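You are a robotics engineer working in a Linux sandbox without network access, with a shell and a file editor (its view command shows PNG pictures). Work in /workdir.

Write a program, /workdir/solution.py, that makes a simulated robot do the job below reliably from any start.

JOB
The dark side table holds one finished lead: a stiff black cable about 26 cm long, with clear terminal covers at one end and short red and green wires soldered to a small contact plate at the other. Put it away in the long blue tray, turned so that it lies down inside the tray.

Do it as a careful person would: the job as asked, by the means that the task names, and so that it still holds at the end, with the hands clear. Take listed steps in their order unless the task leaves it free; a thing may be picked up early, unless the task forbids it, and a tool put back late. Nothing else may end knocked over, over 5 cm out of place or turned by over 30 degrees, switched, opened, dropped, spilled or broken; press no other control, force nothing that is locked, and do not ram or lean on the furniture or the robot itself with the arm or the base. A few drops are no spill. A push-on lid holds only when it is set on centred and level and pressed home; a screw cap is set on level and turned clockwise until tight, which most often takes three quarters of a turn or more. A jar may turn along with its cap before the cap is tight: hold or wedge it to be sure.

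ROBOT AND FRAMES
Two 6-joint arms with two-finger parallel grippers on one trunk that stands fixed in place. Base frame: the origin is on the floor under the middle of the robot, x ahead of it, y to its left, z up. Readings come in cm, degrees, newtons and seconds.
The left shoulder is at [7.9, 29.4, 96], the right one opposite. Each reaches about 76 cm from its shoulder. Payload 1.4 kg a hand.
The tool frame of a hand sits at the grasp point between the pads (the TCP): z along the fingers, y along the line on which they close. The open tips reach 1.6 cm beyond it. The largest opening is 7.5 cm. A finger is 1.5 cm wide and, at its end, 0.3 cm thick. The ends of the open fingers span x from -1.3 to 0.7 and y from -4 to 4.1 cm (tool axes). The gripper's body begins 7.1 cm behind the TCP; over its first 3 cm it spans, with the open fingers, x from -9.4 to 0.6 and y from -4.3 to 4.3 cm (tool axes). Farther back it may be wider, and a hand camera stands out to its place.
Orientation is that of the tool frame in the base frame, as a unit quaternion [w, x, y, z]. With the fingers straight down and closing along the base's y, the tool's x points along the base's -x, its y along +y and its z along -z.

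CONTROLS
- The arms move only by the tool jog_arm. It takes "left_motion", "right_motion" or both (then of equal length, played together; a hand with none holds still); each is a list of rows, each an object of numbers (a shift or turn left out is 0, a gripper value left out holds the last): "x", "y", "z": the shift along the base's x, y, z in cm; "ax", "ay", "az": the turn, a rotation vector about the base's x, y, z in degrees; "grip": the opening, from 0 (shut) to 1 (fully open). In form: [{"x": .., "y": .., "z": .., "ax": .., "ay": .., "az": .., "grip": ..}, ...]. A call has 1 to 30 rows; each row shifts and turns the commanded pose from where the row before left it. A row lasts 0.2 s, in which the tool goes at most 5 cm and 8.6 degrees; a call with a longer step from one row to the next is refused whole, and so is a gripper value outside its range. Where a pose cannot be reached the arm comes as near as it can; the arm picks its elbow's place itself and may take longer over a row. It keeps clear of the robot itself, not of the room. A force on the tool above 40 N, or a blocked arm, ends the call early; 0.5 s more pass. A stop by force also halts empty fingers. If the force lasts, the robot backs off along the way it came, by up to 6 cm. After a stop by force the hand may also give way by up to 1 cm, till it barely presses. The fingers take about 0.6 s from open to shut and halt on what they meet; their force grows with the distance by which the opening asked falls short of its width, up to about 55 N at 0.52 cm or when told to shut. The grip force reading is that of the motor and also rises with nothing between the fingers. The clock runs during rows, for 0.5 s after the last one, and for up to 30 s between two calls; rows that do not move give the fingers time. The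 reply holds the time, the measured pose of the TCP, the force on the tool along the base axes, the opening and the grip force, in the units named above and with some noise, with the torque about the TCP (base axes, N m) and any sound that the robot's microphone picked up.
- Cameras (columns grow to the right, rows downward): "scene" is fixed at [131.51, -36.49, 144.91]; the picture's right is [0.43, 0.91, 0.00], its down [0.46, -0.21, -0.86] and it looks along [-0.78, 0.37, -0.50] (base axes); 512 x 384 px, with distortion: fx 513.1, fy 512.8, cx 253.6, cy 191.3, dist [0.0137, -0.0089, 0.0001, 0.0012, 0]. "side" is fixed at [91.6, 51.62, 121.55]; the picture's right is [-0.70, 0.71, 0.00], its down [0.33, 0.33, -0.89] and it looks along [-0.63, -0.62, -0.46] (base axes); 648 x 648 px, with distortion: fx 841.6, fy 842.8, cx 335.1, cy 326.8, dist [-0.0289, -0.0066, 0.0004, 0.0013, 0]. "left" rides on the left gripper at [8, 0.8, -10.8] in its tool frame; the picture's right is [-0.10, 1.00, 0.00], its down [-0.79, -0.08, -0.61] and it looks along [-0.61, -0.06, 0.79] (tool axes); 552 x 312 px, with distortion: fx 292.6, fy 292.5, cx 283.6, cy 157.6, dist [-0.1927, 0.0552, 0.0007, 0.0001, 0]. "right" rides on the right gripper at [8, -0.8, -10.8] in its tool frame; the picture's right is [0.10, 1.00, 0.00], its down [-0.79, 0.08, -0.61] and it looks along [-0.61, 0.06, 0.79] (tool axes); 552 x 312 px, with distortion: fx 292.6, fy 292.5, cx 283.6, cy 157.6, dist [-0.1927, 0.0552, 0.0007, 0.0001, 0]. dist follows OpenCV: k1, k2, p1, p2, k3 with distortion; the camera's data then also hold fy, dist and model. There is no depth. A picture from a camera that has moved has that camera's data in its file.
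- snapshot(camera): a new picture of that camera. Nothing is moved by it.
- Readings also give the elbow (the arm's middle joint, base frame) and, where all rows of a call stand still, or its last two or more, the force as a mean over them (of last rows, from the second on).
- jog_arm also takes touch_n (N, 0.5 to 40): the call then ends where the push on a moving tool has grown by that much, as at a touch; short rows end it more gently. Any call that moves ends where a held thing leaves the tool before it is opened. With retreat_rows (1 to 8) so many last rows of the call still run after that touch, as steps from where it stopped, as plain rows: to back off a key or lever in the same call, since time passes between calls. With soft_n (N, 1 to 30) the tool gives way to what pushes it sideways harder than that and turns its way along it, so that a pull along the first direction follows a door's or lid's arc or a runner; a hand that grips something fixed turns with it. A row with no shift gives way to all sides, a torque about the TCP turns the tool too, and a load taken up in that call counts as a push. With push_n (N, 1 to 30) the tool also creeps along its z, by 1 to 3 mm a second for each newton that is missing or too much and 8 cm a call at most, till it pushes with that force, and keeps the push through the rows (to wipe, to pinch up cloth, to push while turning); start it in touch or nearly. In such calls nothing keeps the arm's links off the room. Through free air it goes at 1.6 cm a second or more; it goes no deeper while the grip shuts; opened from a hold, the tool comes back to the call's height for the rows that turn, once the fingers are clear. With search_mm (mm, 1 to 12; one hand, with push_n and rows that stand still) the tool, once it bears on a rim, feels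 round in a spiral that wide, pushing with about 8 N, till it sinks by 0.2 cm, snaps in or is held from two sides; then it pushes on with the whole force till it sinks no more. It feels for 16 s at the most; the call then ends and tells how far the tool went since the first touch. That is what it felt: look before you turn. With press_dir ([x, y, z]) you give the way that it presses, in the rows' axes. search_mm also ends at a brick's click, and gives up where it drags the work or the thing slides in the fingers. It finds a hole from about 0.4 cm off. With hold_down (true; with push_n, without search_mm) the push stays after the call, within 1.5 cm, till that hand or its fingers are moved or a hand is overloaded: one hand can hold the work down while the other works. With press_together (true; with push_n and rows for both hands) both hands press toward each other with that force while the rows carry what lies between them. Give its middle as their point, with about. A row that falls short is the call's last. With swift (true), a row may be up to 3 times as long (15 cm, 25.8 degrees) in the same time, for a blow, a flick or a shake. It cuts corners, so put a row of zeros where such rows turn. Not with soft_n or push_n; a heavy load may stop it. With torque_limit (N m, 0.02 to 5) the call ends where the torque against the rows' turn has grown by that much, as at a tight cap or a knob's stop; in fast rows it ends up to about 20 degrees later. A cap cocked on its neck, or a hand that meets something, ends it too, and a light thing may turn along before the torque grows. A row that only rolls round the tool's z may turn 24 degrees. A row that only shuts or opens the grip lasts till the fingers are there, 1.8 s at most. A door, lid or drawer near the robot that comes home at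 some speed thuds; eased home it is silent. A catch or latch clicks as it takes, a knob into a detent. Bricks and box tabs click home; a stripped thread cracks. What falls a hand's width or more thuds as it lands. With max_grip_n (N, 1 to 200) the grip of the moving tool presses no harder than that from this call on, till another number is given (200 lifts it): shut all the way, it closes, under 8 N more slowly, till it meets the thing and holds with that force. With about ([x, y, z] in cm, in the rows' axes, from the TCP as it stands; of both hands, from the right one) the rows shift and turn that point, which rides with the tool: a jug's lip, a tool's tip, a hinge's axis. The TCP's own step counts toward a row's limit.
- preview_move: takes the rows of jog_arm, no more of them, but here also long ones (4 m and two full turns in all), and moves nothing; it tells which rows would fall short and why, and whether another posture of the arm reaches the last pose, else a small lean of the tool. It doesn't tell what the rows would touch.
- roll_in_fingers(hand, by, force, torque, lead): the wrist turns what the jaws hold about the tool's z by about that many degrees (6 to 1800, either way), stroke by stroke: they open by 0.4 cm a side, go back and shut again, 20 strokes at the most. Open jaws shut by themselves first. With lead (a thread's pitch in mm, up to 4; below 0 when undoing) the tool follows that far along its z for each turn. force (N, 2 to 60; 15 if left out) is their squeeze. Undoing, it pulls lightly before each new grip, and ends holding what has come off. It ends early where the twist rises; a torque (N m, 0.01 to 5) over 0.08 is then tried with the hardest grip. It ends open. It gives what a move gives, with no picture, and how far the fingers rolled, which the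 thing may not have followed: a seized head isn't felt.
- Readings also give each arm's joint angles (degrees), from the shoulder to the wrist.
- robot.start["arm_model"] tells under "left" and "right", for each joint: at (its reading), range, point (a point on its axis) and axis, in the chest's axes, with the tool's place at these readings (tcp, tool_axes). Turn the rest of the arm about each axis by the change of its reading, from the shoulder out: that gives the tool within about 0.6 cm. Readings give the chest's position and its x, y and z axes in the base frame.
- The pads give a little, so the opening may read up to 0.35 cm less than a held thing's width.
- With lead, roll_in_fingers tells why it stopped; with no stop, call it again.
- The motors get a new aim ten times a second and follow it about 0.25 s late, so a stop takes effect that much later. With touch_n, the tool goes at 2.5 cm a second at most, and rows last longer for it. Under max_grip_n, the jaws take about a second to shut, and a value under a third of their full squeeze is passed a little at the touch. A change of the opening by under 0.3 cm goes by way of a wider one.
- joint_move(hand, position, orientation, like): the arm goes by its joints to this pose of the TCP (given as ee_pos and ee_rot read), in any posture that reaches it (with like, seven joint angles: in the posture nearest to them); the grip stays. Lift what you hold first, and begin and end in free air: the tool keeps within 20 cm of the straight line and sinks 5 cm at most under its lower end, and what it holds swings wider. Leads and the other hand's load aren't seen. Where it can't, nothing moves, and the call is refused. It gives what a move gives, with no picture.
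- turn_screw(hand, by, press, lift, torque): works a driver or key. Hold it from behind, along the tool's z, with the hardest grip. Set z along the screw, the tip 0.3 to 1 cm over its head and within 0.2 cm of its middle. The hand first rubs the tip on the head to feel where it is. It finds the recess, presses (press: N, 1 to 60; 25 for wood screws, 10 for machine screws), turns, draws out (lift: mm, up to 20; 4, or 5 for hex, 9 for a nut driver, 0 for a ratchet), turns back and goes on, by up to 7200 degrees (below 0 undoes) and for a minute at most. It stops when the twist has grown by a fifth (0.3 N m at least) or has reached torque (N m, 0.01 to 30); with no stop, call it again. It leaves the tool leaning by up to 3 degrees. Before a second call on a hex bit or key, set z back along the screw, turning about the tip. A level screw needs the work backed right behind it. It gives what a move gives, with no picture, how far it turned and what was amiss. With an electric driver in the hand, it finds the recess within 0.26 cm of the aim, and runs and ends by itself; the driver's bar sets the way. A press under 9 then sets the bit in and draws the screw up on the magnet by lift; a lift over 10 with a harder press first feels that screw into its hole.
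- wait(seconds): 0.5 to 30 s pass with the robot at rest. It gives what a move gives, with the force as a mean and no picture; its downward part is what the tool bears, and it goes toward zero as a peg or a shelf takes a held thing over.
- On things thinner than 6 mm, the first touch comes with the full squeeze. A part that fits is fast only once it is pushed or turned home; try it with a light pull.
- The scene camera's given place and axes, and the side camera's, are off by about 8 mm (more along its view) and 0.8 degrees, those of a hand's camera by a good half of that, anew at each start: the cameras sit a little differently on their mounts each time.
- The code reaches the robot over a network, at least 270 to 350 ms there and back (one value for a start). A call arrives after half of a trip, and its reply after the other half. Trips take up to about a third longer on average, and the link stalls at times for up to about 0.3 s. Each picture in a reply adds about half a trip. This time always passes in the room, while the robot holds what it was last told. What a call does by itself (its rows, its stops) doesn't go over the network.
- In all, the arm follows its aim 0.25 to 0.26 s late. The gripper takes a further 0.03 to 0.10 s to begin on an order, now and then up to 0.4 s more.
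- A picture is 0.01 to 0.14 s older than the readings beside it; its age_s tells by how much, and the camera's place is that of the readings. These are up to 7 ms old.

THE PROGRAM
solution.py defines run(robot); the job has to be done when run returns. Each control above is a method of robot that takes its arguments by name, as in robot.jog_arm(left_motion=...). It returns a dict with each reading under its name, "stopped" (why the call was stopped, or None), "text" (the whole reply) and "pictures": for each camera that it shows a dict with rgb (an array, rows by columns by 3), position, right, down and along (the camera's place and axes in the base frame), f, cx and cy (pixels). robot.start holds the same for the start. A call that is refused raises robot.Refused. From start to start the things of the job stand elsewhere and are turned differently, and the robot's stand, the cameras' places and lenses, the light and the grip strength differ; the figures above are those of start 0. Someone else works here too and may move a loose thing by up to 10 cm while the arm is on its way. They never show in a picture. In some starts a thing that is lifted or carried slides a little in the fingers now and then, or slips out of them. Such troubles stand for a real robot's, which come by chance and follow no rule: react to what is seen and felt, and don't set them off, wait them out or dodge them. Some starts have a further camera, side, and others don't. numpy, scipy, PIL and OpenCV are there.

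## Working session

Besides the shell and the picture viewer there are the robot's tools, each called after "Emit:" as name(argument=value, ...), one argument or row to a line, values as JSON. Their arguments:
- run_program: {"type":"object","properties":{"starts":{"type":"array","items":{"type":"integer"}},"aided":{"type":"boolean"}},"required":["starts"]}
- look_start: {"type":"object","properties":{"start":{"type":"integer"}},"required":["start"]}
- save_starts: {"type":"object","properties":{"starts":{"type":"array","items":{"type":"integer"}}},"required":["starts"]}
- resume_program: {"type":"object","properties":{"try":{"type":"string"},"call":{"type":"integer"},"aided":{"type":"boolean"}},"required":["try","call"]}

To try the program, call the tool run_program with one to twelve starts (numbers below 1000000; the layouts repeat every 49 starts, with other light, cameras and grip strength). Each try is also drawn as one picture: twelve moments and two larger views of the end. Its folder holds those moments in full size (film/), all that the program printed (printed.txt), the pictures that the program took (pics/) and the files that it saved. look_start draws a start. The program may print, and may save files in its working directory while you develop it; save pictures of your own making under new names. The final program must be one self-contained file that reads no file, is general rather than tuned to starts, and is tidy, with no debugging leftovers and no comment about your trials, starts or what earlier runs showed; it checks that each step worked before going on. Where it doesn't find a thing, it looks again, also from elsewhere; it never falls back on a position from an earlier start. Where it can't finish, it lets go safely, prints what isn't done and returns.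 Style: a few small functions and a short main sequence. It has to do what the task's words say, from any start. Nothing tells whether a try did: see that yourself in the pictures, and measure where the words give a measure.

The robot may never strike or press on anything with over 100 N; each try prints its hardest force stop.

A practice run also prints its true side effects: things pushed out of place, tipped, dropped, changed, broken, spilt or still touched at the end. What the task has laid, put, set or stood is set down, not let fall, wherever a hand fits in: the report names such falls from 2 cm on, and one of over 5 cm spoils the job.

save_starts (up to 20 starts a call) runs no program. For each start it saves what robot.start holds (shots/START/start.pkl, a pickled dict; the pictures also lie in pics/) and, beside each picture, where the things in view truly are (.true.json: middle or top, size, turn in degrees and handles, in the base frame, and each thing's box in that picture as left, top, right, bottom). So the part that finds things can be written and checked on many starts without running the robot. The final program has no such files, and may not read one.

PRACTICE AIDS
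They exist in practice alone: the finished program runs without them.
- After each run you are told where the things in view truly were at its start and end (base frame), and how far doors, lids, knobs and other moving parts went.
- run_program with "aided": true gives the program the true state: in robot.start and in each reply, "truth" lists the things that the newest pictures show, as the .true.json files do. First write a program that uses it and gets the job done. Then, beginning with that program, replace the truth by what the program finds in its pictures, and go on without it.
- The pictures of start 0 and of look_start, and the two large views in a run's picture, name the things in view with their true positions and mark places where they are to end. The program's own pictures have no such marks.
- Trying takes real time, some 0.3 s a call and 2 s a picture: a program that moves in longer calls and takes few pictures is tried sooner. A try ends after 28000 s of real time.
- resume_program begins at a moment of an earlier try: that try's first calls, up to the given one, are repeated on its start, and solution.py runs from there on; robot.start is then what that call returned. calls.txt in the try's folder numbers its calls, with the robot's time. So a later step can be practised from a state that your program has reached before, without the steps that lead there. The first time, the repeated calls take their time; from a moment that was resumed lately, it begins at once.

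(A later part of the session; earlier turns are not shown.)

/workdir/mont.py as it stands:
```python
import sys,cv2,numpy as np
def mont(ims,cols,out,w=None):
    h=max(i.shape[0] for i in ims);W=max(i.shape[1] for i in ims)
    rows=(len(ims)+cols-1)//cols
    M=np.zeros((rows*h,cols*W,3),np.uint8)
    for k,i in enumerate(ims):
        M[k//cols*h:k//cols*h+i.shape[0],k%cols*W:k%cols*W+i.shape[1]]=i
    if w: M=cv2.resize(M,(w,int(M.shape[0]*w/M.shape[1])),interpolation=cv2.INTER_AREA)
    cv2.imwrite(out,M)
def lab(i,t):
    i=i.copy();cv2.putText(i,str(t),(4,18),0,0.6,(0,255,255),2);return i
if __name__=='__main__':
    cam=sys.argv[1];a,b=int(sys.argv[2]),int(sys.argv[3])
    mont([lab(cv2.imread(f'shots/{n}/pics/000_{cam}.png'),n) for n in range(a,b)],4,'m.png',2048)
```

View /workdir/m1.png

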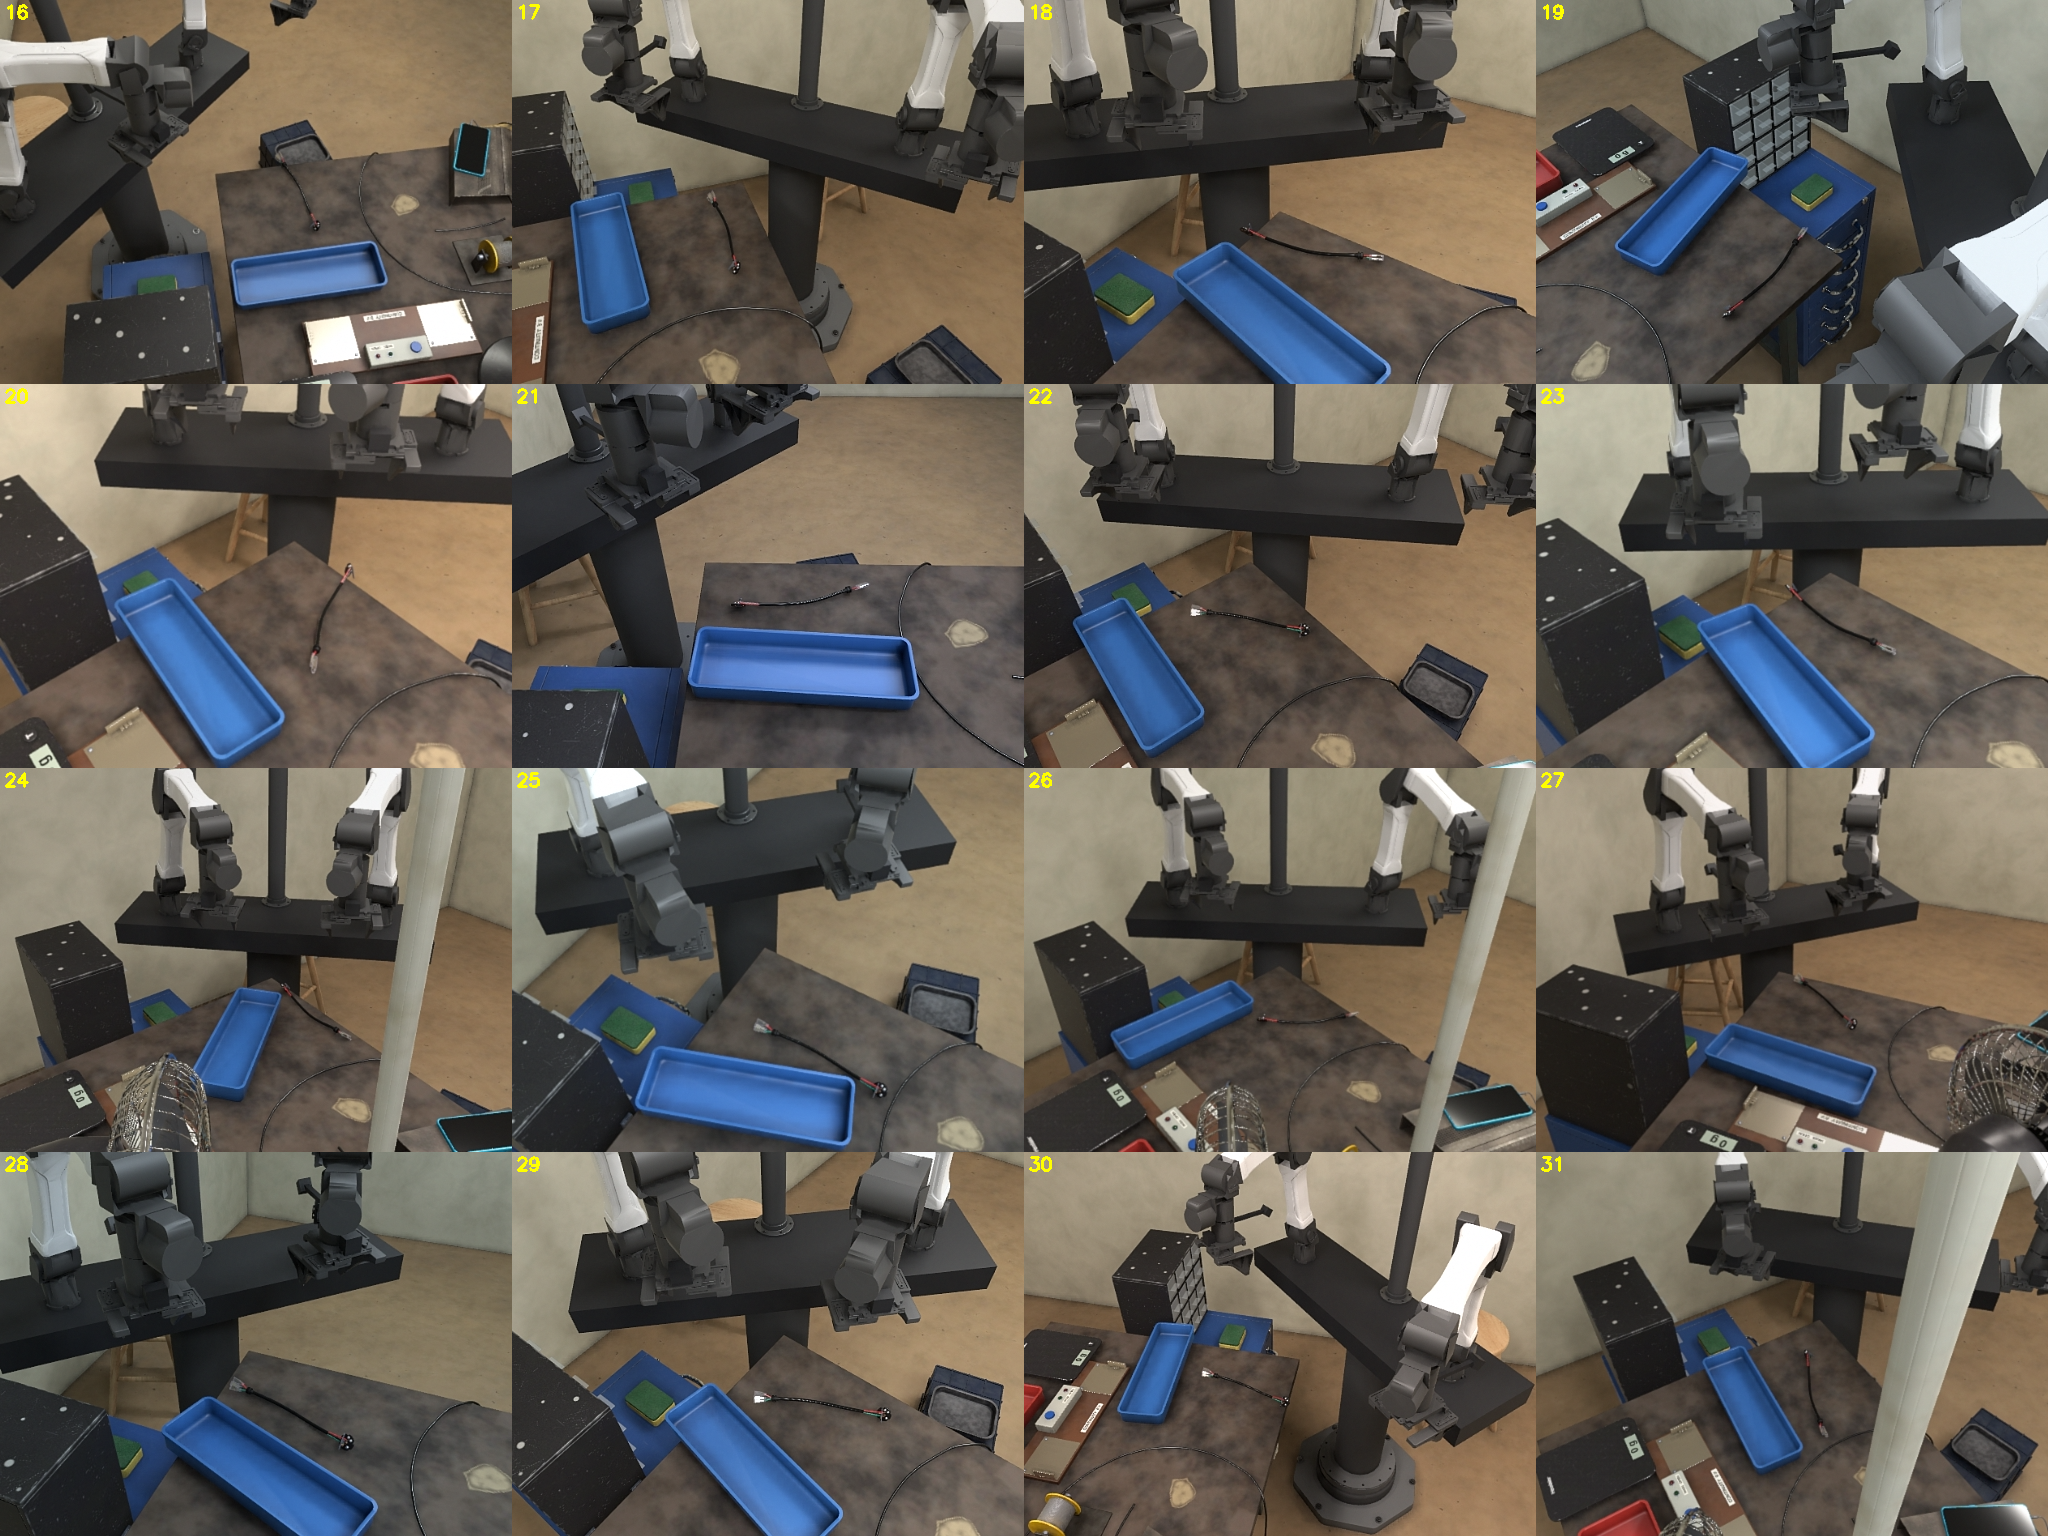

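View /workdir/m2.png

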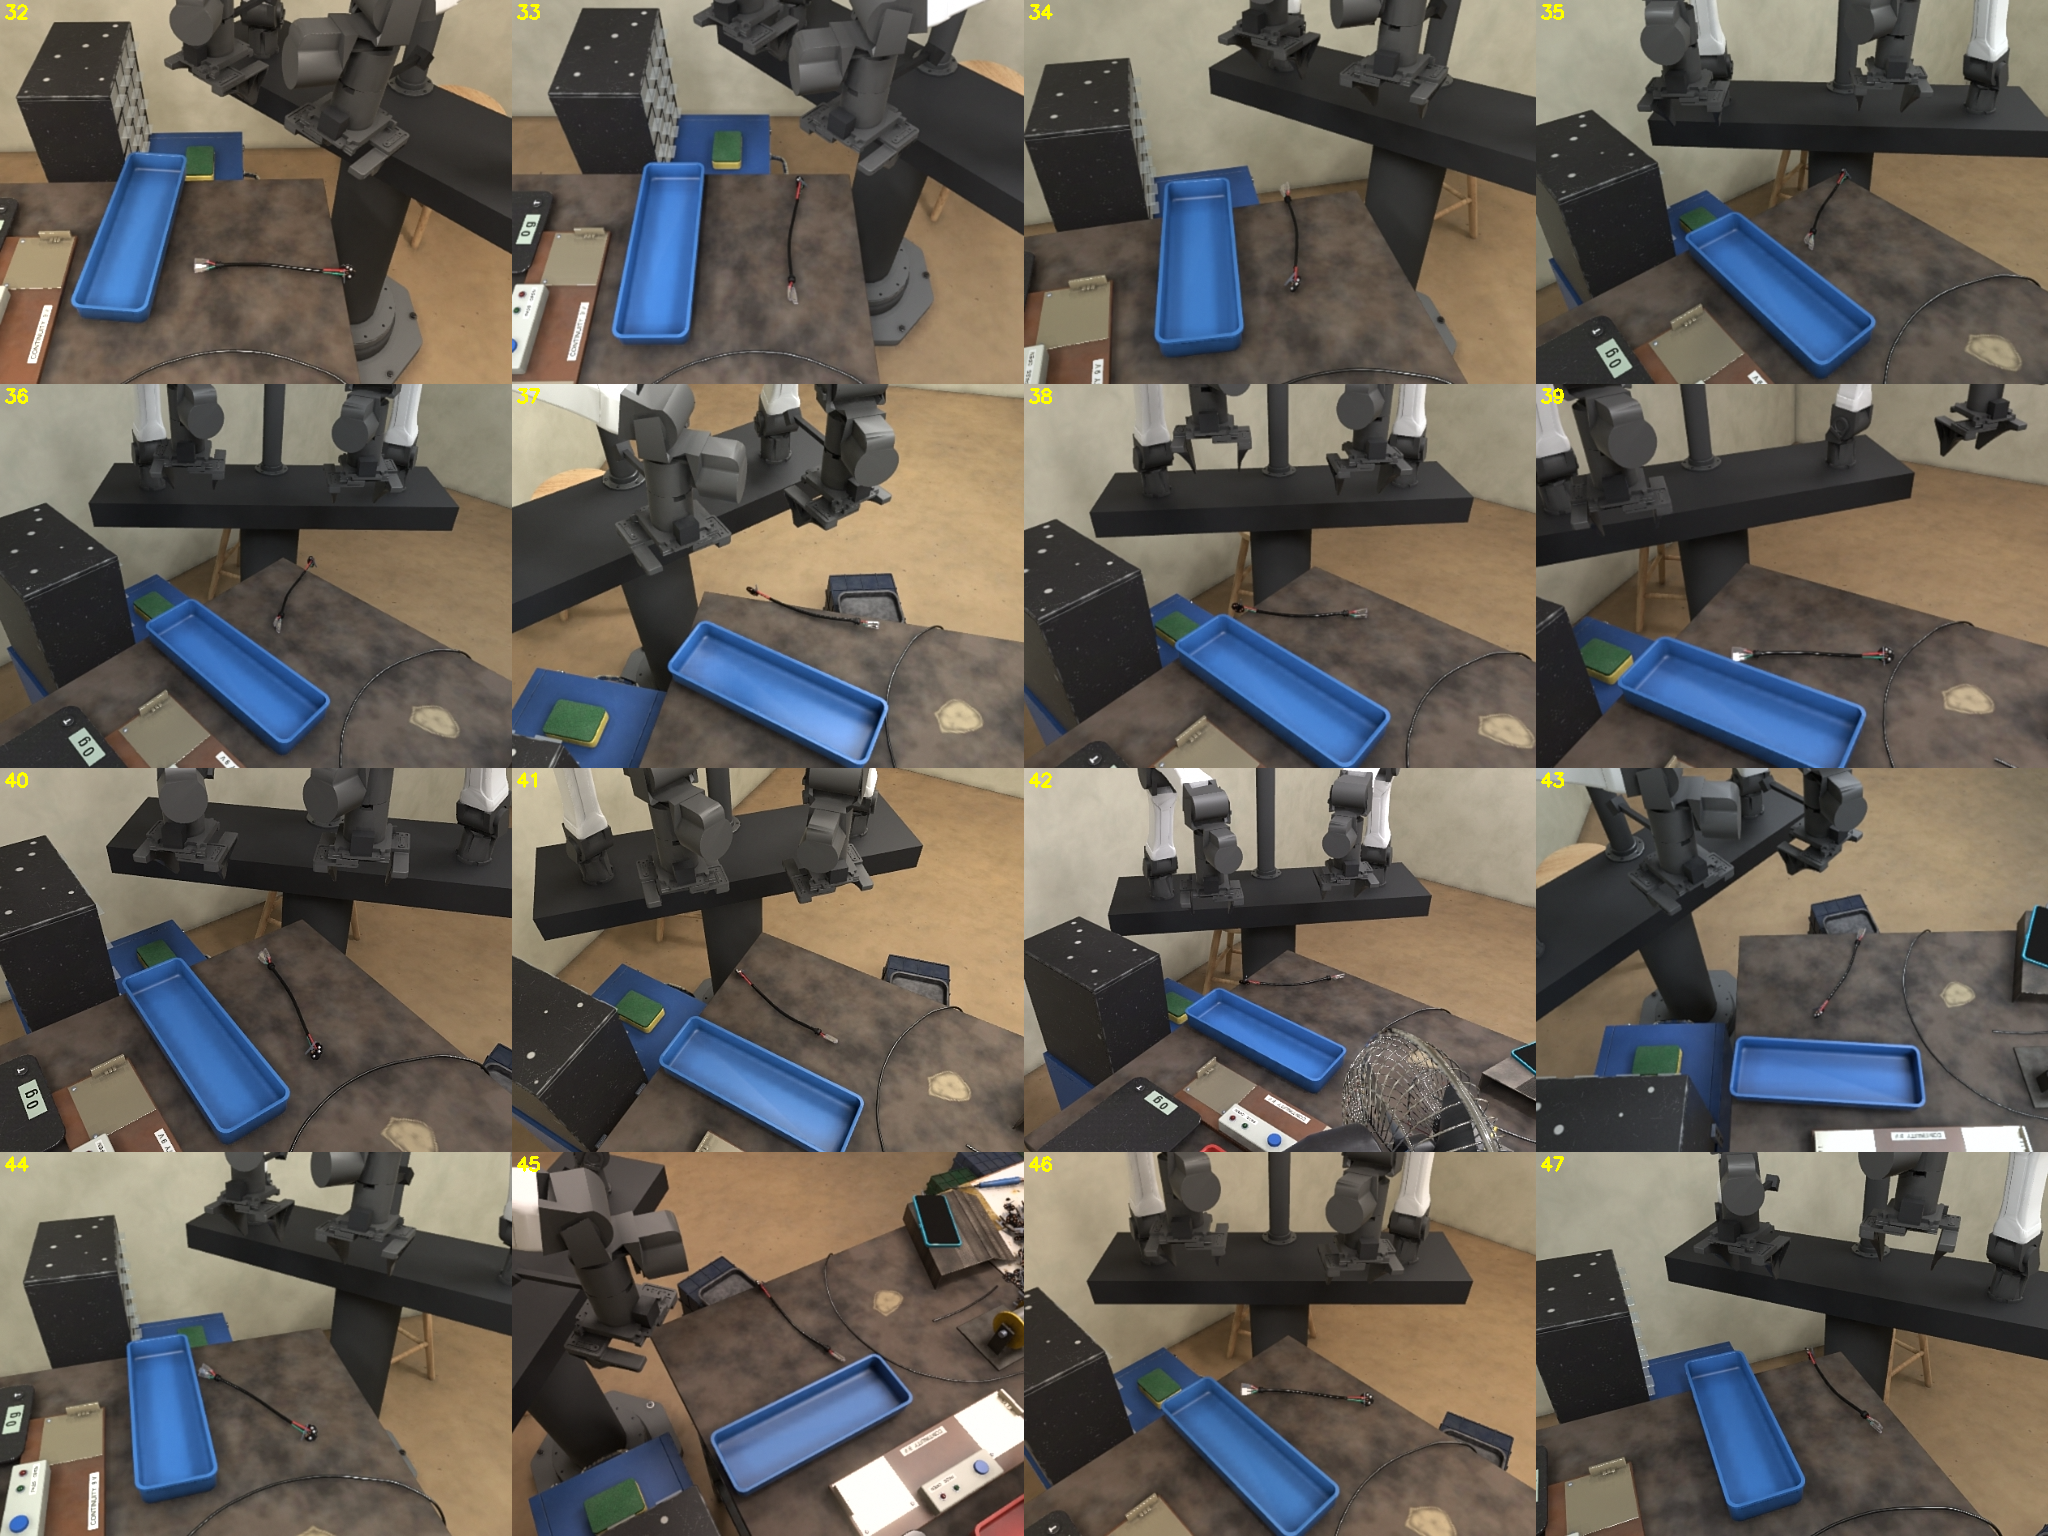

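View /workdir/m3.png

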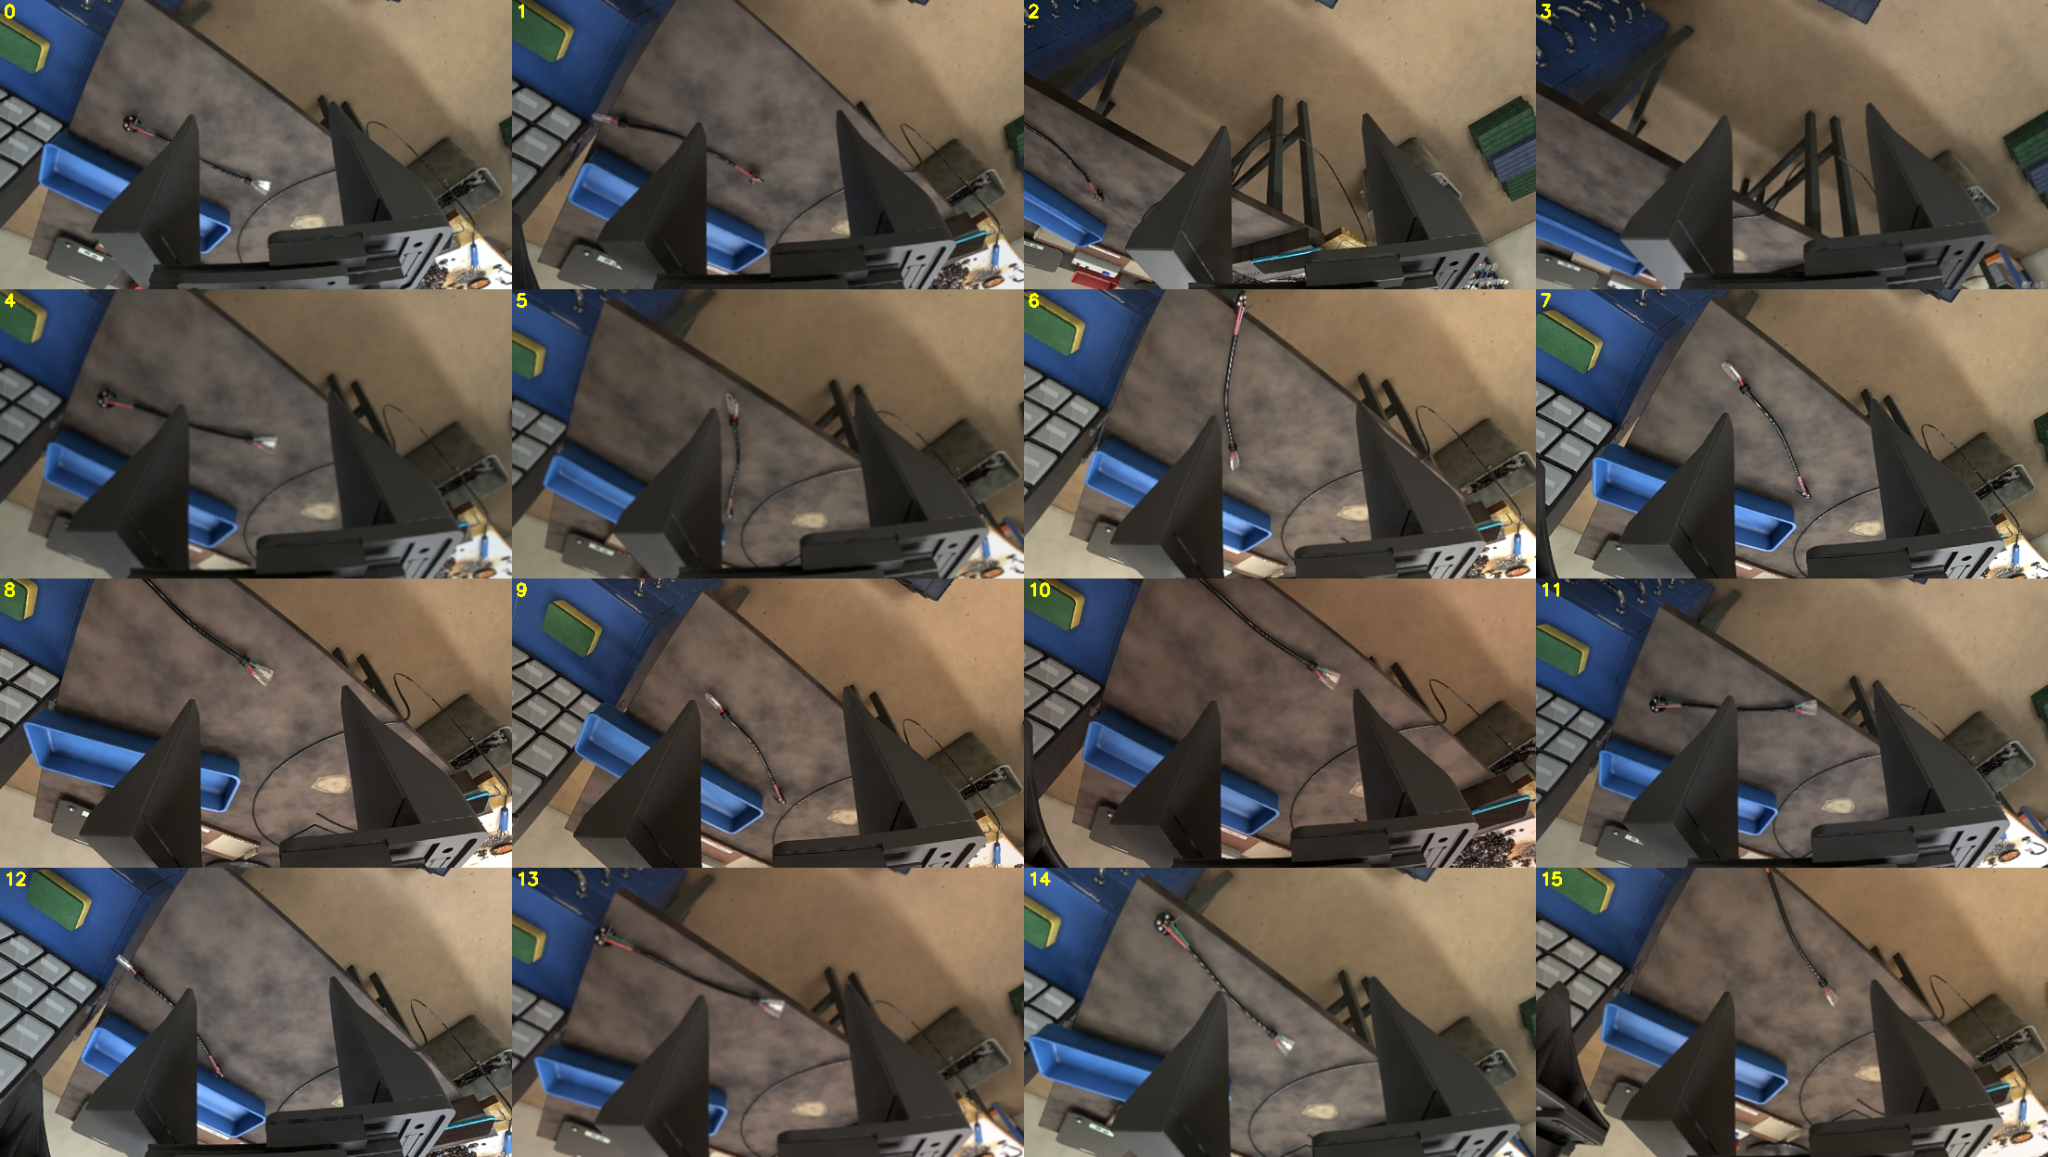

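```bash
cd /workdir; cat > z.py <<'E'
import json,cv2,numpy as np
from mont import *
ims=[]
for n,cam in [(1,'side'),(3,'side'),(6,'side'),(7,'side'),(14,'left'),(7,'left'),(6,'left'),(13,'left'),(32,'side')]:
    t=[t for t in json.load(open(f'shots/{n}/pics/000_{cam}.true.json'))['things'] if t['name']=='soldered lead'][0]
    b=t['box'];im=cv2.imread(f'shots/{n}/pics/000_{cam}.png')
    c=((b[0]+b[2])//2,(b[1]+b[3])//2);r=max(b[2]-b[0],b[3]-b[1])//2+15
    p=cv2.getRectSubPix(im,(2*r,2*r),c)
    ims.append(lab(cv2.resize(p,(600,600),interpolation=cv2.INTER_CUBIC),f'{n}{cam} {t["yaw"]} {t["tilt"]}'))
mont(ims,3,'m.png')
E
python3 z.py
```

```text
(no output)
```

View /workdir/m.png

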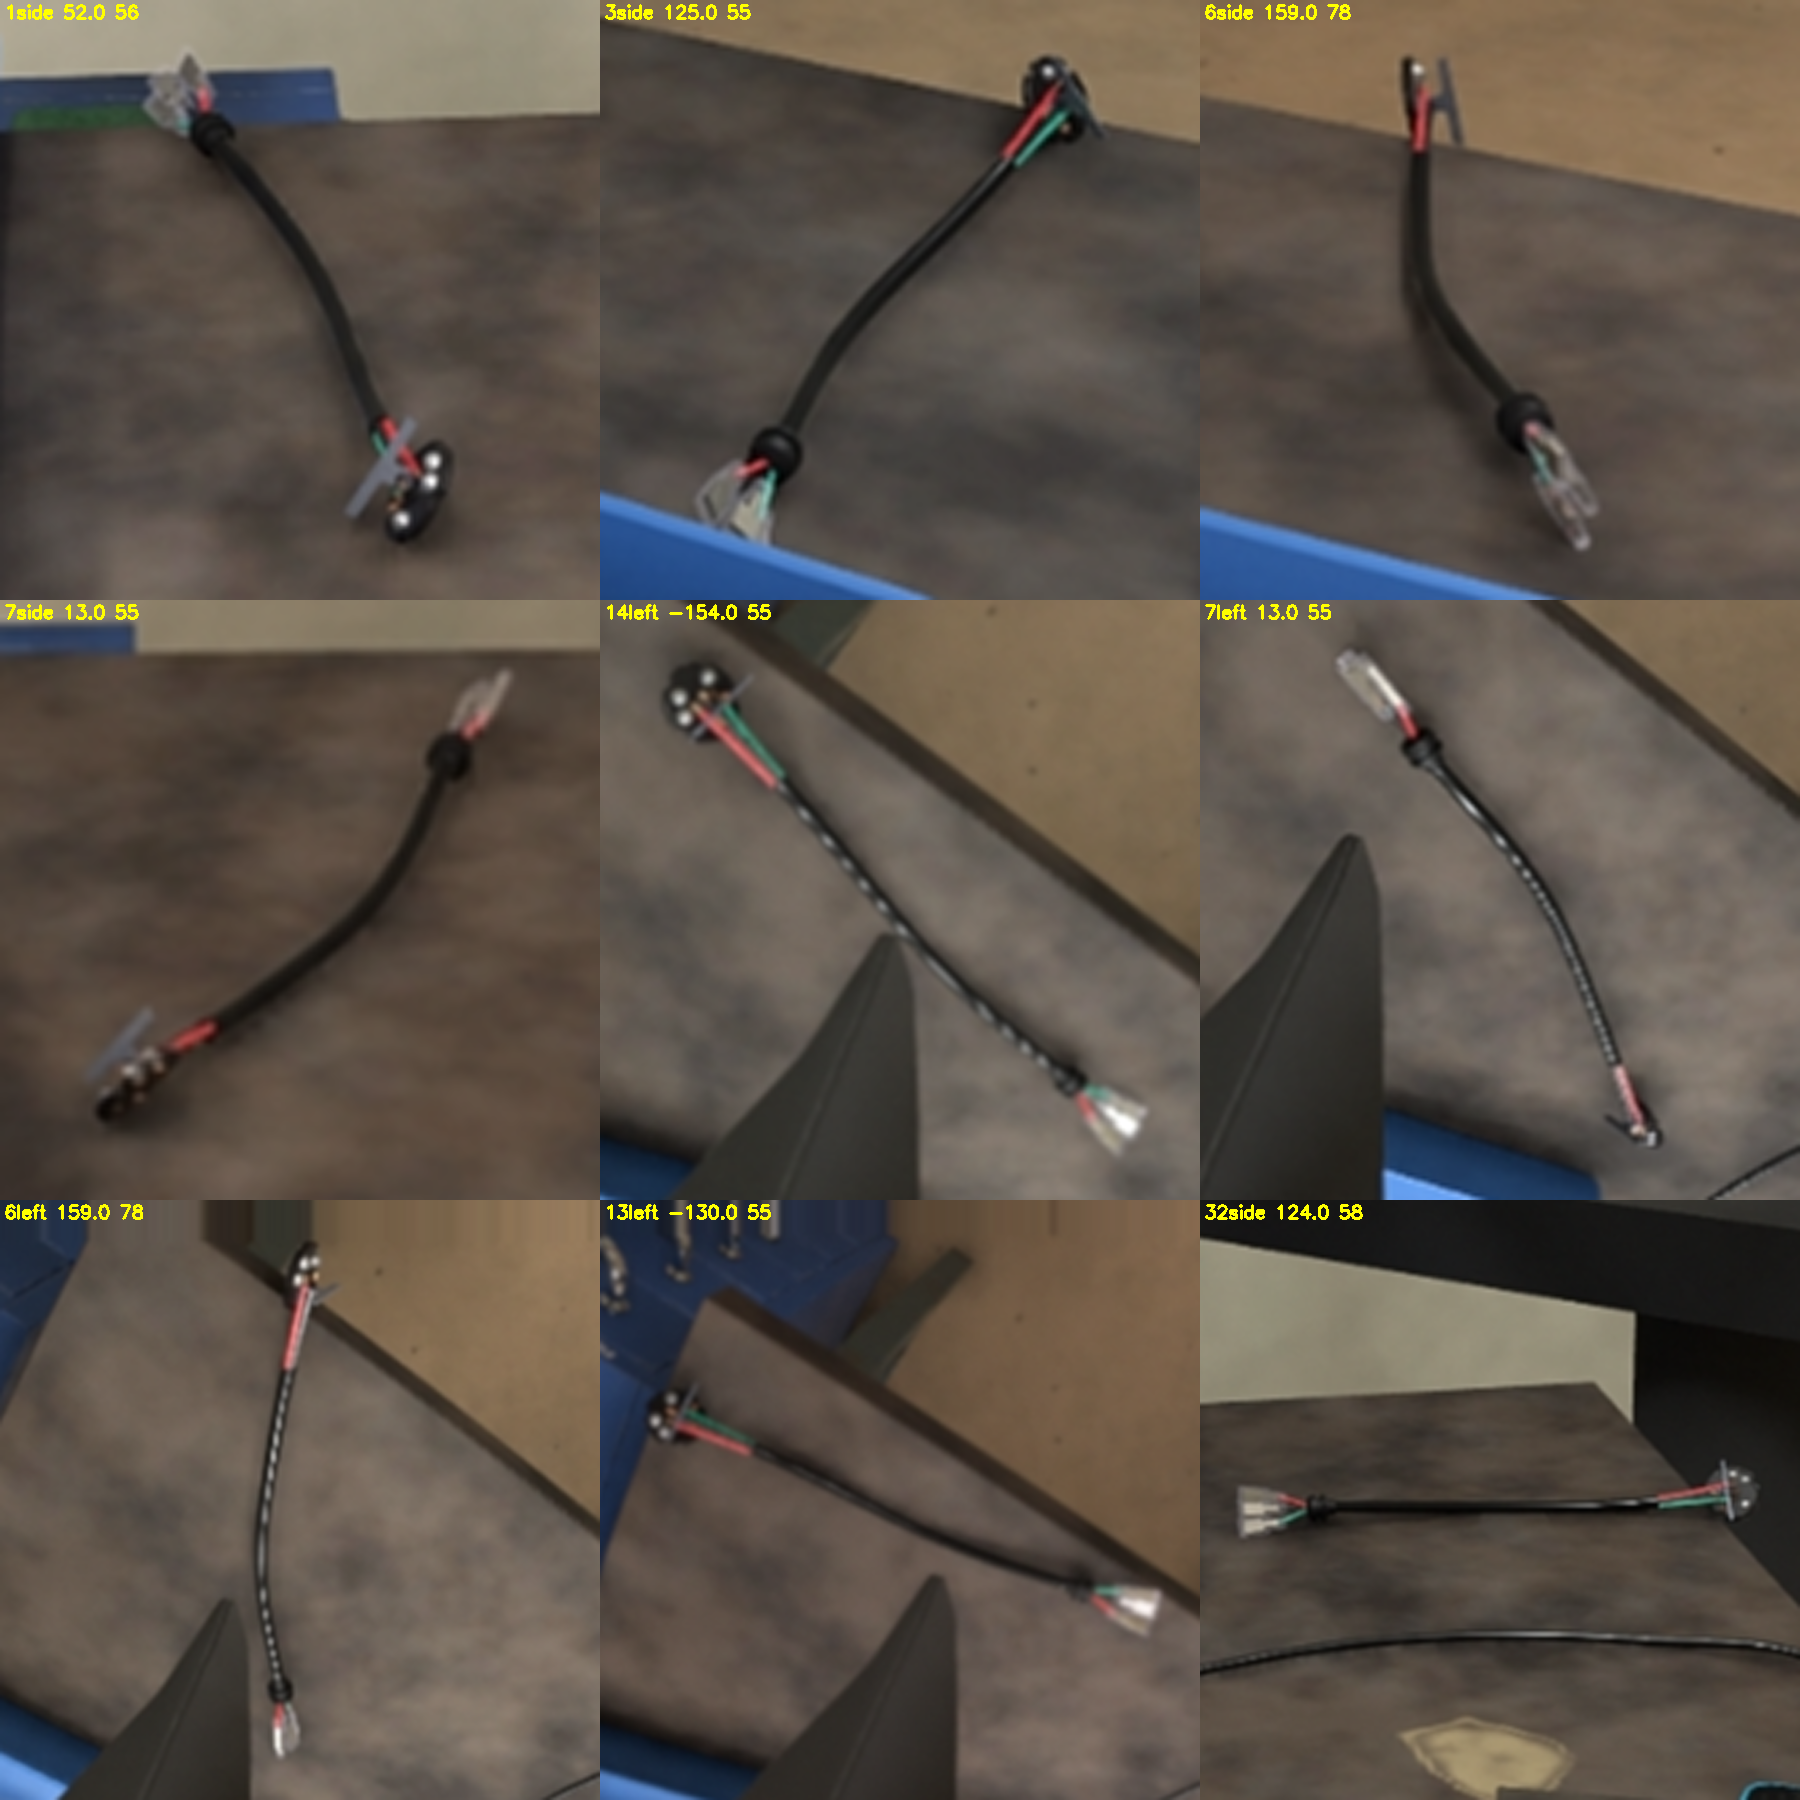

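```bash
cd /workdir; cat > data.py <<'E'
import pickle,json,glob,os,numpy as np
def load(n):
    s=pickle.load(open(f'/workdir/shots/{n}/start.pkl','rb'))
    th={}
    for f in glob.glob(f'/workdir/shots/{n}/pics/*.true.json'):
        for t in json.load(open(f))['things']: th[t['name']]=t
    l=th.get('soldered lead');t=th.get('blue finished-work tray')
    if t is None and 'done tray' in th:
        d=th['done tray'];t=dict(centre=[d['top'][0],d['top'][1],78.0],yaw=d['yaw'])
    return s,l,t,th
E
cat > kin.py <<'E'
import numpy as np
from scipy.spatial.transform import Rotation as Rot
from data import *
def fk(m,q):
    R=np.eye(3);t=np.zeros(3);pts=[]
    for p,a,q0,qq in zip(m['point'],m['axis'],m['at'],q):
        pts.append(R@np.array(p)+t)
        Rj=Rot.from_rotvec(np.array(a)*np.radians(qq-q0)).as_matrix()
        t=t+R@(np.array(p)-Rj@np.array(p));R=R@Rj
    return R@np.array(m['tcp'])+t,R@np.array(m['tool_axes']).T,np.array(pts)
if __name__=='__main__':
  np.set_printoptions(precision=2,suppress=True)
  for n in (0,5):
    s=load(n)[0]
    for h in ('left','right'):
        m=s['arm_model'][h]
        p,R,pts=fk(m,[0,0,0,90,90,90,0]);print(h,p,'\n',R,'\n',pts[[0,1,3,4,5,6]].tolist().__repr__()[:0],pts[[0,1,3,4,5,6]].ravel())
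        print(fk(m,[20,0,0,90,90,90,0])[1][:,0],fk(m,[0,0,0,90,90,90,20])[1][:,0],fk(m,[0,0,0,90,90,110,0])[1][:,2])
  for n in range(49):
    s,l,t,th=load(n)
    sp=th.get('sponge');print(n,sp and sp['centre'],end='; ')
  print(load(16)[2], [n for n in range(60) if 'side' not in load(n)[0]['pictures']])
E
python3 kin.py
```

```text
left [28.1  30.    8.36] 
 [[-1.  0. -0.]
 [-0.  1. -0.]
 [ 0. -0. -1.]] 
  [ 6.   30.   -4.09  8.   30.    0.    8.   30.   26.4  32.5  30.   32.4
 36.45 29.99 25.   32.5  30.   21.47]
[-0.94  0.34  0.  ] [-0.94 -0.34  0.  ] [-0.    0.34 -0.94]
right [ 28.1  -30.     8.37] 
 [[-1. -0. -0.]
 [-0.  1.  0.]
 [ 0.  0. -1.]] 
  [  6.   -30.    -4.09   8.   -30.     0.     8.   -30.    26.4   32.5
 -30.    32.4   36.45 -30.    25.    32.5  -30.    21.47]
[-0.94 -0.34  0.  ] [-0.94  0.34  0.  ] [ 0.   -0.34 -0.94]
left [28.1  30.    8.37] 
 [[-1.  0. -0.]
 [ 0.  1.  0.]
 [ 0.  0. -1.]] 
  [ 6.   30.   -4.09  8.   30.   -0.    8.   30.   26.4  32.5  30.   32.4
 36.45 30.   25.   32.5  30.   21.47]
[-0.94  0.34  0.  ] [-0.94 -0.34  0.  ] [-0.    0.34 -0.94]
right [ 28.11 -30.     8.37] 
 [[-1.  0.  0.]
 [ 0.  1.  0.]
 [-0.  0. -1.]] 
  [  6.   -30.    -4.09   8.   -29.99  -0.     8.   -30.    26.4   32.5
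 -30.    32.4   36.45 -30.    25.    32.5  -30.    21.47]
[-0.94 -0.34 -0.  ] [-0.94  0.34 -0.  ] [ 0.   -0.34 -0.94]
0 [31.8, -24.7, 63.6]; 1 [24.7, -31.8, 63.6]; 2 [31.8, -31.8, 63.6]; 3 [31.8, -24.7, 63.6]; 4 [31.8, -24.7, 63.6]; 5 [35.4, -28.3, 63.6]; 6 [28.3, -28.3, 63.6]; 7 [31.8, -24.7, 63.6]; 8 [24.7, -31.8, 63.6]; 9 [31.8, -24.7, 63.6]; 10 [24.8, -31.8, 63.6]; 11 [31.8, -31.8, 63.6]; 12 [24.7, -31.8, 63.6]; 13 [35.4, -28.3, 63.6]; 14 [35.4, -28.3, 63.6]; 15 [28.3, -28.3, 63.6]; 16 [35.4, -21.2, 63.6]; 17 [28.3, -35.4, 63.6]; 18 [31.8, -24.7, 63.6]; 19 [35.4, -28.3, 63.6]; 20 [31.8, -31.8, 63.6]; 21 [35.4, -28.3, 63.6]; 22 [28.3, -35.4, 63.6]; 23 [24.7, -31.8, 63.6]; 24 [28.3, -28.3, 63.6]; 25 [31.8, -31.8, 63.6]; 26 [28.3, -28.3, 63.6]; 27 [28.3, -35.4, 63.6]; 28 [28.3, -28.3, 63.6]; 29 [24.7, -31.8, 63.6]; 30 [31.8, -31.8, 63.6]; 31 [31.8, -31.8, 63.6]; 32 [24.7, -31.8, 63.6]; 33 [28.3, -28.3, 63.6]; 34 [31.8, -31.8, 63.6]; 35 None; 36 [28.3, -28.3, 63.6]; 37 [28.3, -28.3, 63.6]; 38 [31.8, -24.7, 63.6]; 39 None; 40 [24.7, -31.8, 63.6]; 41 [28.3, -28.3, 63.6]; 42 None; 43 [31.8, -24.7, 63.6]; 44 [31.8, -31.8, 63.6]; 45 [31.8, -24.7, 63.6]; 46 [28.3, -28.3, 63.6]; 47 [28.3, -28.3, 63.6]; 48 [28.3, -28.3, 63.6]; {'centre': [66.1, -1.8, 78.0], 'yaw': -135.0} []
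```

```bash
cd /workdir; cat > reach.py <<'E'
import numpy as np, itertools
from scipy.spatial.transform import Rotation as Rot
from data import *
from kin import fk
BASE={'left':np.array([6,30,96.]),'right':np.array([6,-30,96.])}
def tool(head,lean=0,side=0):
    return Rot.from_euler('ZXY',[head,side,180-lean],degrees=True).as_matrix()
def margins(h,p,R):
    w=p-BASE[h]-R@[4.4,0,16.63]
    yaw=np.arctan2(w[1],w[0]);c,s=np.cos(yaw),np.sin(yaw)
    L=np.array([[c,s,0],[-s,c,0],[0,0,1]])@R
    pitch=np.arctan2(L[0,2],-L[2,2])
    r=np.hypot(w[0],w[1])-2-7.4*np.sin(pitch);z=w[2]+7.4*np.cos(pitch)
    d=np.hypot(r,z)
    roll=np.degrees(np.arctan2(-L[1,0],L[1,1]))
    a=np.arccos(np.clip((d*d+25.22**2-26.4**2)/(2*d*25.22),-1,1))
    fore=np.degrees(np.arctan2(z,r)-a)
    j5=90-np.degrees(pitch)+fore-13.76
    return 51.6-d,roll,j5
if __name__=='__main__':
  s=load(0)[0]
  for h in BASE:
    m=s['arm_model'][h]
    for q in (m['at'],[30,50,0,50,40,70,60]):
        p,R,_=fk(m,q);print(q,margins(h,p+[0,0,96],R))
  def ok(h,c,head,g,lean,up=6):
    best=None
    for side in (0,5,-5,10,-10,15,-15):
        R=tool(head,lean,side);u=np.array([np.cos(np.radians(head)),np.sin(np.radians(head)),0])
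        good=True
        for z in (77.7,77.7+up):
            m,roll,j5=margins(h,np.array([c[0],c[1],z])+g*u,R)
            if m<0.7 or abs(roll)>112 or abs(j5)>85: good=False
        if good: return side
  for n in range(49):
    s,l,t,th=load(n)
    out=[];pl=[]
    for h in BASE:
      for g in (0,-2,-4,-5):
        for lean in range(0,31,5):
          for sh in (0,-1,-2):
            for ft in (0,180):
              b=ok(h,t['centre'],t['yaw']+ft,g+sh,lean)
              if b is None: continue
              c0=(lean/15)**2+(g/3)**2+(sh/1)**2+(b/12)**2
              pl.append((round(c0,1),h,lean,g,sh,b))
              for fl in (0,180):
                a=ok(h,l['centre'],l['yaw']+fl,g,lean)
                if a is not None: out.append((round(c0+(a/7)**2,1),h,lean,g,sh,b,a))
    print(n,min(pl) if pl else None,min(out) if out else None)
E
python3 reach.py
```

```text
[17.18, 14.75, 0.0, 87.92, 76.99, 89.52, 17.19] (np.float64(10.413673809162539), np.float64(17.187578271567585), np.float64(76.97871823063036))
[30, 50, 0, 50, 40, 70, 60] (np.float64(2.530993644343276), np.float64(59.99775303396096), np.float64(40.01488159067164))
[42.51, 13.32, 0.0, 89.83, 76.42, 89.44, 42.4] (np.float64(10.936926414713092), np.float64(-42.40501184651835), np.float64(76.41019498012604))
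[30, 50, 0, 50, 40, 70, 60] (np.float64(2.535405845302037), np.float64(-60.007092578031894), np.float64(39.99815487402789))
0 (3.2, 'right', 25, -2, 0, 0) (4.4, 'right', 30, -2, 0, 0, 0)
1 (0.9, 'right', 10, -2, 0, 0) (0.9, 'right', 10, -2, 0, 0, 0)
2 (0.9, 'right', 10, -2, 0, 0) (0.9, 'right', 10, -2, 0, 0, 0)
3 (3.2, 'right', 25, -2, 0, 0) None
4 (4.6, 'right', 30, -2, 0, -5) (4.6, 'right', 30, -2, 0, -5, 0)
5 (5.1, 'right', 30, -2, 0, -10) None
6 (2.4, 'right', 20, -2, 0, -5) (2.4, 'right', 20, -2, 0, -5, 0)
7 (2.4, 'right', 20, -2, 0, -5) (2.9, 'right', 20, -2, 0, -5, 5)
8 (0.1, 'right', 5, 0, 0, 0) (0.1, 'right', 5, 0, 0, 0, 0)
9 (1.6, 'right', 15, -2, 0, -5) (4.4, 'right', 30, -2, 0, 0, 0)
10 (0.9, 'right', 10, -2, 0, 0) (0.9, 'right', 10, -2, 0, 0, 0)
11 (2.4, 'right', 20, -2, 0, -5) (2.4, 'right', 20, -2, 0, -5, 0)
12 (0.9, 'right', 10, -2, 0, 0) (0.9, 'right', 10, -2, 0, 0, 0)
13 (4.8, 'right', 20, -2, -1, -15) (4.8, 'right', 20, -2, -1, -15, 0)
14 (2.9, 'right', 20, -2, 0, -10) (2.9, 'right', 20, -2, 0, -10, 0)
15 (1.6, 'right', 10, -2, 0, -10) (1.6, 'right', 10, -2, 0, -10, 0)
16 (8.5, 'right', 30, -5, -1, -10) None
17 (1.1, 'right', 10, -2, 0, -5) (1.1, 'right', 10, -2, 0, -5, 0)
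18 (1.6, 'left', 0, 0, 0, 15) (1.6, 'left', 0, 0, 0, 15, 0)
19 (3.8, 'right', 20, -2, 0, -15) (3.8, 'right', 20, -2, 0, -15, 0)
20 (1.6, 'right', 15, -2, 0, -5) (2.1, 'right', 15, -2, 0, -5, 5)
21 (4.4, 'right', 30, -2, 0, 0) (4.4, 'right', 30, -2, 0, 0, 0)
22 (0.6, 'right', 10, 0, 0, -5) (0.6, 'right', 10, 0, 0, -5, 0)
23 (0.1, 'right', 5, 0, 0, 0) (0.1, 'right', 5, 0, 0, 0, 0)
24 (1.6, 'left', 15, -2, 0, -5) (1.6, 'left', 15, -2, 0, -5, 0)
25 (1.6, 'right', 10, -2, 0, -10) (2.2, 'right', 20, -2, 0, 0, 0)
26 (0.0, 'right', 0, 0, 0, 0) (2.7, 'right', 20, -2, 0, 0, -5)
27 (2.1, 'right', 15, -2, 0, -10) (2.1, 'right', 15, -2, 0, -10, 0)
28 (0.9, 'right', 10, -2, 0, 0) (0.9, 'right', 10, -2, 0, 0, 0)
29 (0.0, 'right', 0, 0, 0, 0) (0.0, 'right', 0, 0, 0, 0, 0)
30 (2.1, 'right', 15, -2, 0, -10) (2.1, 'right', 15, -2, 0, -10, 0)
31 (2.9, 'right', 20, -2, 0, -10) (2.9, 'right', 20, -2, 0, -10, 0)
32 (0.1, 'right', 5, 0, 0, 0) (0.1, 'right', 5, 0, 0, 0, 0)
33 (2.4, 'right', 20, -2, 0, -5) (2.4, 'right', 20, -2, 0, -5, 0)
34 (1.1, 'right', 10, -2, 0, -5) (1.1, 'right', 10, -2, 0, -5, 0)
35 (0.9, 'right', 10, -2, 0, 0) (0.9, 'right', 10, -2, 0, 0, 0)
36 (2.4, 'right', 20, -2, 0, -5) (2.4, 'right', 20, -2, 0, -5, 0)
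37 (0.3, 'left', 5, 0, 0, -5) (0.3, 'left', 5, 0, 0, -5, 0)
38 (4.6, 'right', 30, -2, 0, -5) (4.6, 'right', 30, -2, 0, -5, 0)
39 (2.4, 'right', 20, -2, 0, -5) (3.2, 'right', 25, -2, 0, 0, 0)
40 (0.9, 'right', 10, -2, 0, 0) (0.9, 'right', 10, -2, 0, 0, 0)
41 (2.4, 'right', 20, -2, 0, -5) (2.4, 'right', 20, -2, 0, -5, 0)
42 (2.4, 'right', 20, -2, 0, -5) (2.4, 'right', 20, -2, 0, -5, 0)
43 (4.6, 'right', 30, -2, 0, -5) (9.2, 'right', 30, -2, 0, -5, -15)
44 (3.4, 'right', 25, -2, 0, -5) (3.4, 'right', 25, -2, 0, -5, 0)
45 (4.6, 'right', 30, -2, 0, -5) None
46 (1.6, 'right', 15, -2, 0, -5) (1.6, 'right', 15, -2, 0, -5, 0)
47 (0.4, 'right', 10, 0, 0, 0) (0.4, 'right', 10, 0, 0, 0, 0)
48 (1.4, 'right', 15, -2, 0, 0) (1.4, 'right', 15, -2, 0, 0, 0)
```

```bash
cd /workdir; cat > solution.py <<'E'
import numpy as np, pickle
from scipy.spatial.transform import Rotation as Rot
np.set_printoptions(precision=2,suppress=True)
def tool(head,lean=0,side=0):
    return Rot.from_euler('ZXY',[head,side,180-lean],degrees=True)
class B:
    def __init__(s,r): s.r=r; s.last=r.start; s.log=[]
    def pose(s,h):
        q=s.last[h+'_ee_rot']; return np.array(s.last[h+'_ee_pos']),Rot.from_quat([*q[1:],q[0]])
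    def jog(s,h,rows,tag='',**k):
        s.last=s.r.jog_arm(**{h+'_motion':rows},**k)
        L=s.last
        print(tag,L['t'],L[h+'_ee_pos'],L[h+'_force'],L[h+'_opening'],L[h+'_grasp_force'],L['stopped'],list(L.get('pictures',{})))
    def go(s,h,p,R,grip=None,step=3,tag='',**k):
        p0,R0=s.pose(h);d=np.array(p)-p0;w=(R*R0.inv()).as_rotvec(degrees=True)
        n=int(min(30,max(1,np.ceil(np.linalg.norm(d)/step),np.ceil(np.linalg.norm(w)/7))))
        row=dict(zip(['x','y','z','ax','ay','az'],map(float,np.r_[d,w]/n)))
        if grip is not None: row['grip']=grip
        s.jog(h,[row]*n,tag,**k)
        p0,R0=s.pose(h);print('    err',p0-p,(R0*R.inv()).as_rotvec(degrees=True))
    def snap(s,c,tag):
        r=s.r.snapshot(camera=c);r['tag']=tag;s.log.append(r);return r
def run(robot):
    b=B(robot)
    th={t['name']:t for t in robot.start['truth']}
    l=th['soldered lead'];t=th['blue finished-work tray']
    b.go('left',[28,42,100],tool(0),tag='park');print(b.last['text'])
    hd=(l['yaw']-40+90)%180-90+40; ht=(t['yaw']-40+90)%180-90+40
    u=np.array([np.cos(np.radians(hd)),np.sin(np.radians(hd)),0]);v=np.array([np.cos(np.radians(ht)),np.sin(np.radians(ht)),0])
    c=np.array([*l['centre'][:2],76.]);T=np.array([*t['centre'][:2],76.])
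    b.go('right',[44,-6,96],tool(40,-10),tag='over');b.snap('right','over')
    b.go('right',[44,-6,96],tool(40,-10),tag='over')
    b.go('right',[46,-8,92],tool(40,0),tag='over2');b.snap('right','over2')
    R=tool(hd,25);g=c-2*u
    b.go('right',g+[0,0,10]-4*u,R,tag='hov');b.go('right',g+[0,0,10]-4*u,R,tag='hov');b.snap('right','hov')
    b.go('right',g+[0,0,4.5],R,grip=0.6,tag='low');b.go('right',g+[0,0,4.5],R,tag='low');b.snap('right','low');b.snap('side','low')
    for i in range(9):
        b.jog('right',[dict(z=-0.25),dict(z=-0.25),{},{}],'down')
        if b.last['right_force'][2]>12:break
    b.snap('right','down');b.snap('side','down');print(b.last['text'])
    b.jog('right',[dict(grip=0)],'shut');b.snap('right','shut')
    b.jog('right',[dict(z=1)]*7,'up');b.snap('right','up');b.snap('side','up');b.snap('scene','up')
    R=tool(ht,25);g=T-2*v
    b.go('right',g+[0,0,8.5],R,tag='carry');b.go('right',g+[0,0,8.5],R,tag='carry');b.snap('right','carry');b.snap('side','carry')
    b.jog('right',[dict(z=-0.4)]*20,'touch',touch_n=4);print(b.last['text']);b.snap('right','in');b.snap('side','in')
    b.jog('right',[dict(grip=0.35)],'open')
    b.jog('right',[dict(z=1.5,x=-.4,y=-.4)]*8,'up');b.snap('right','end');b.snap('scene','end')
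    pickle.dump(b.log,open('log.pkl','wb'))
E
```

```text
(no output)
```

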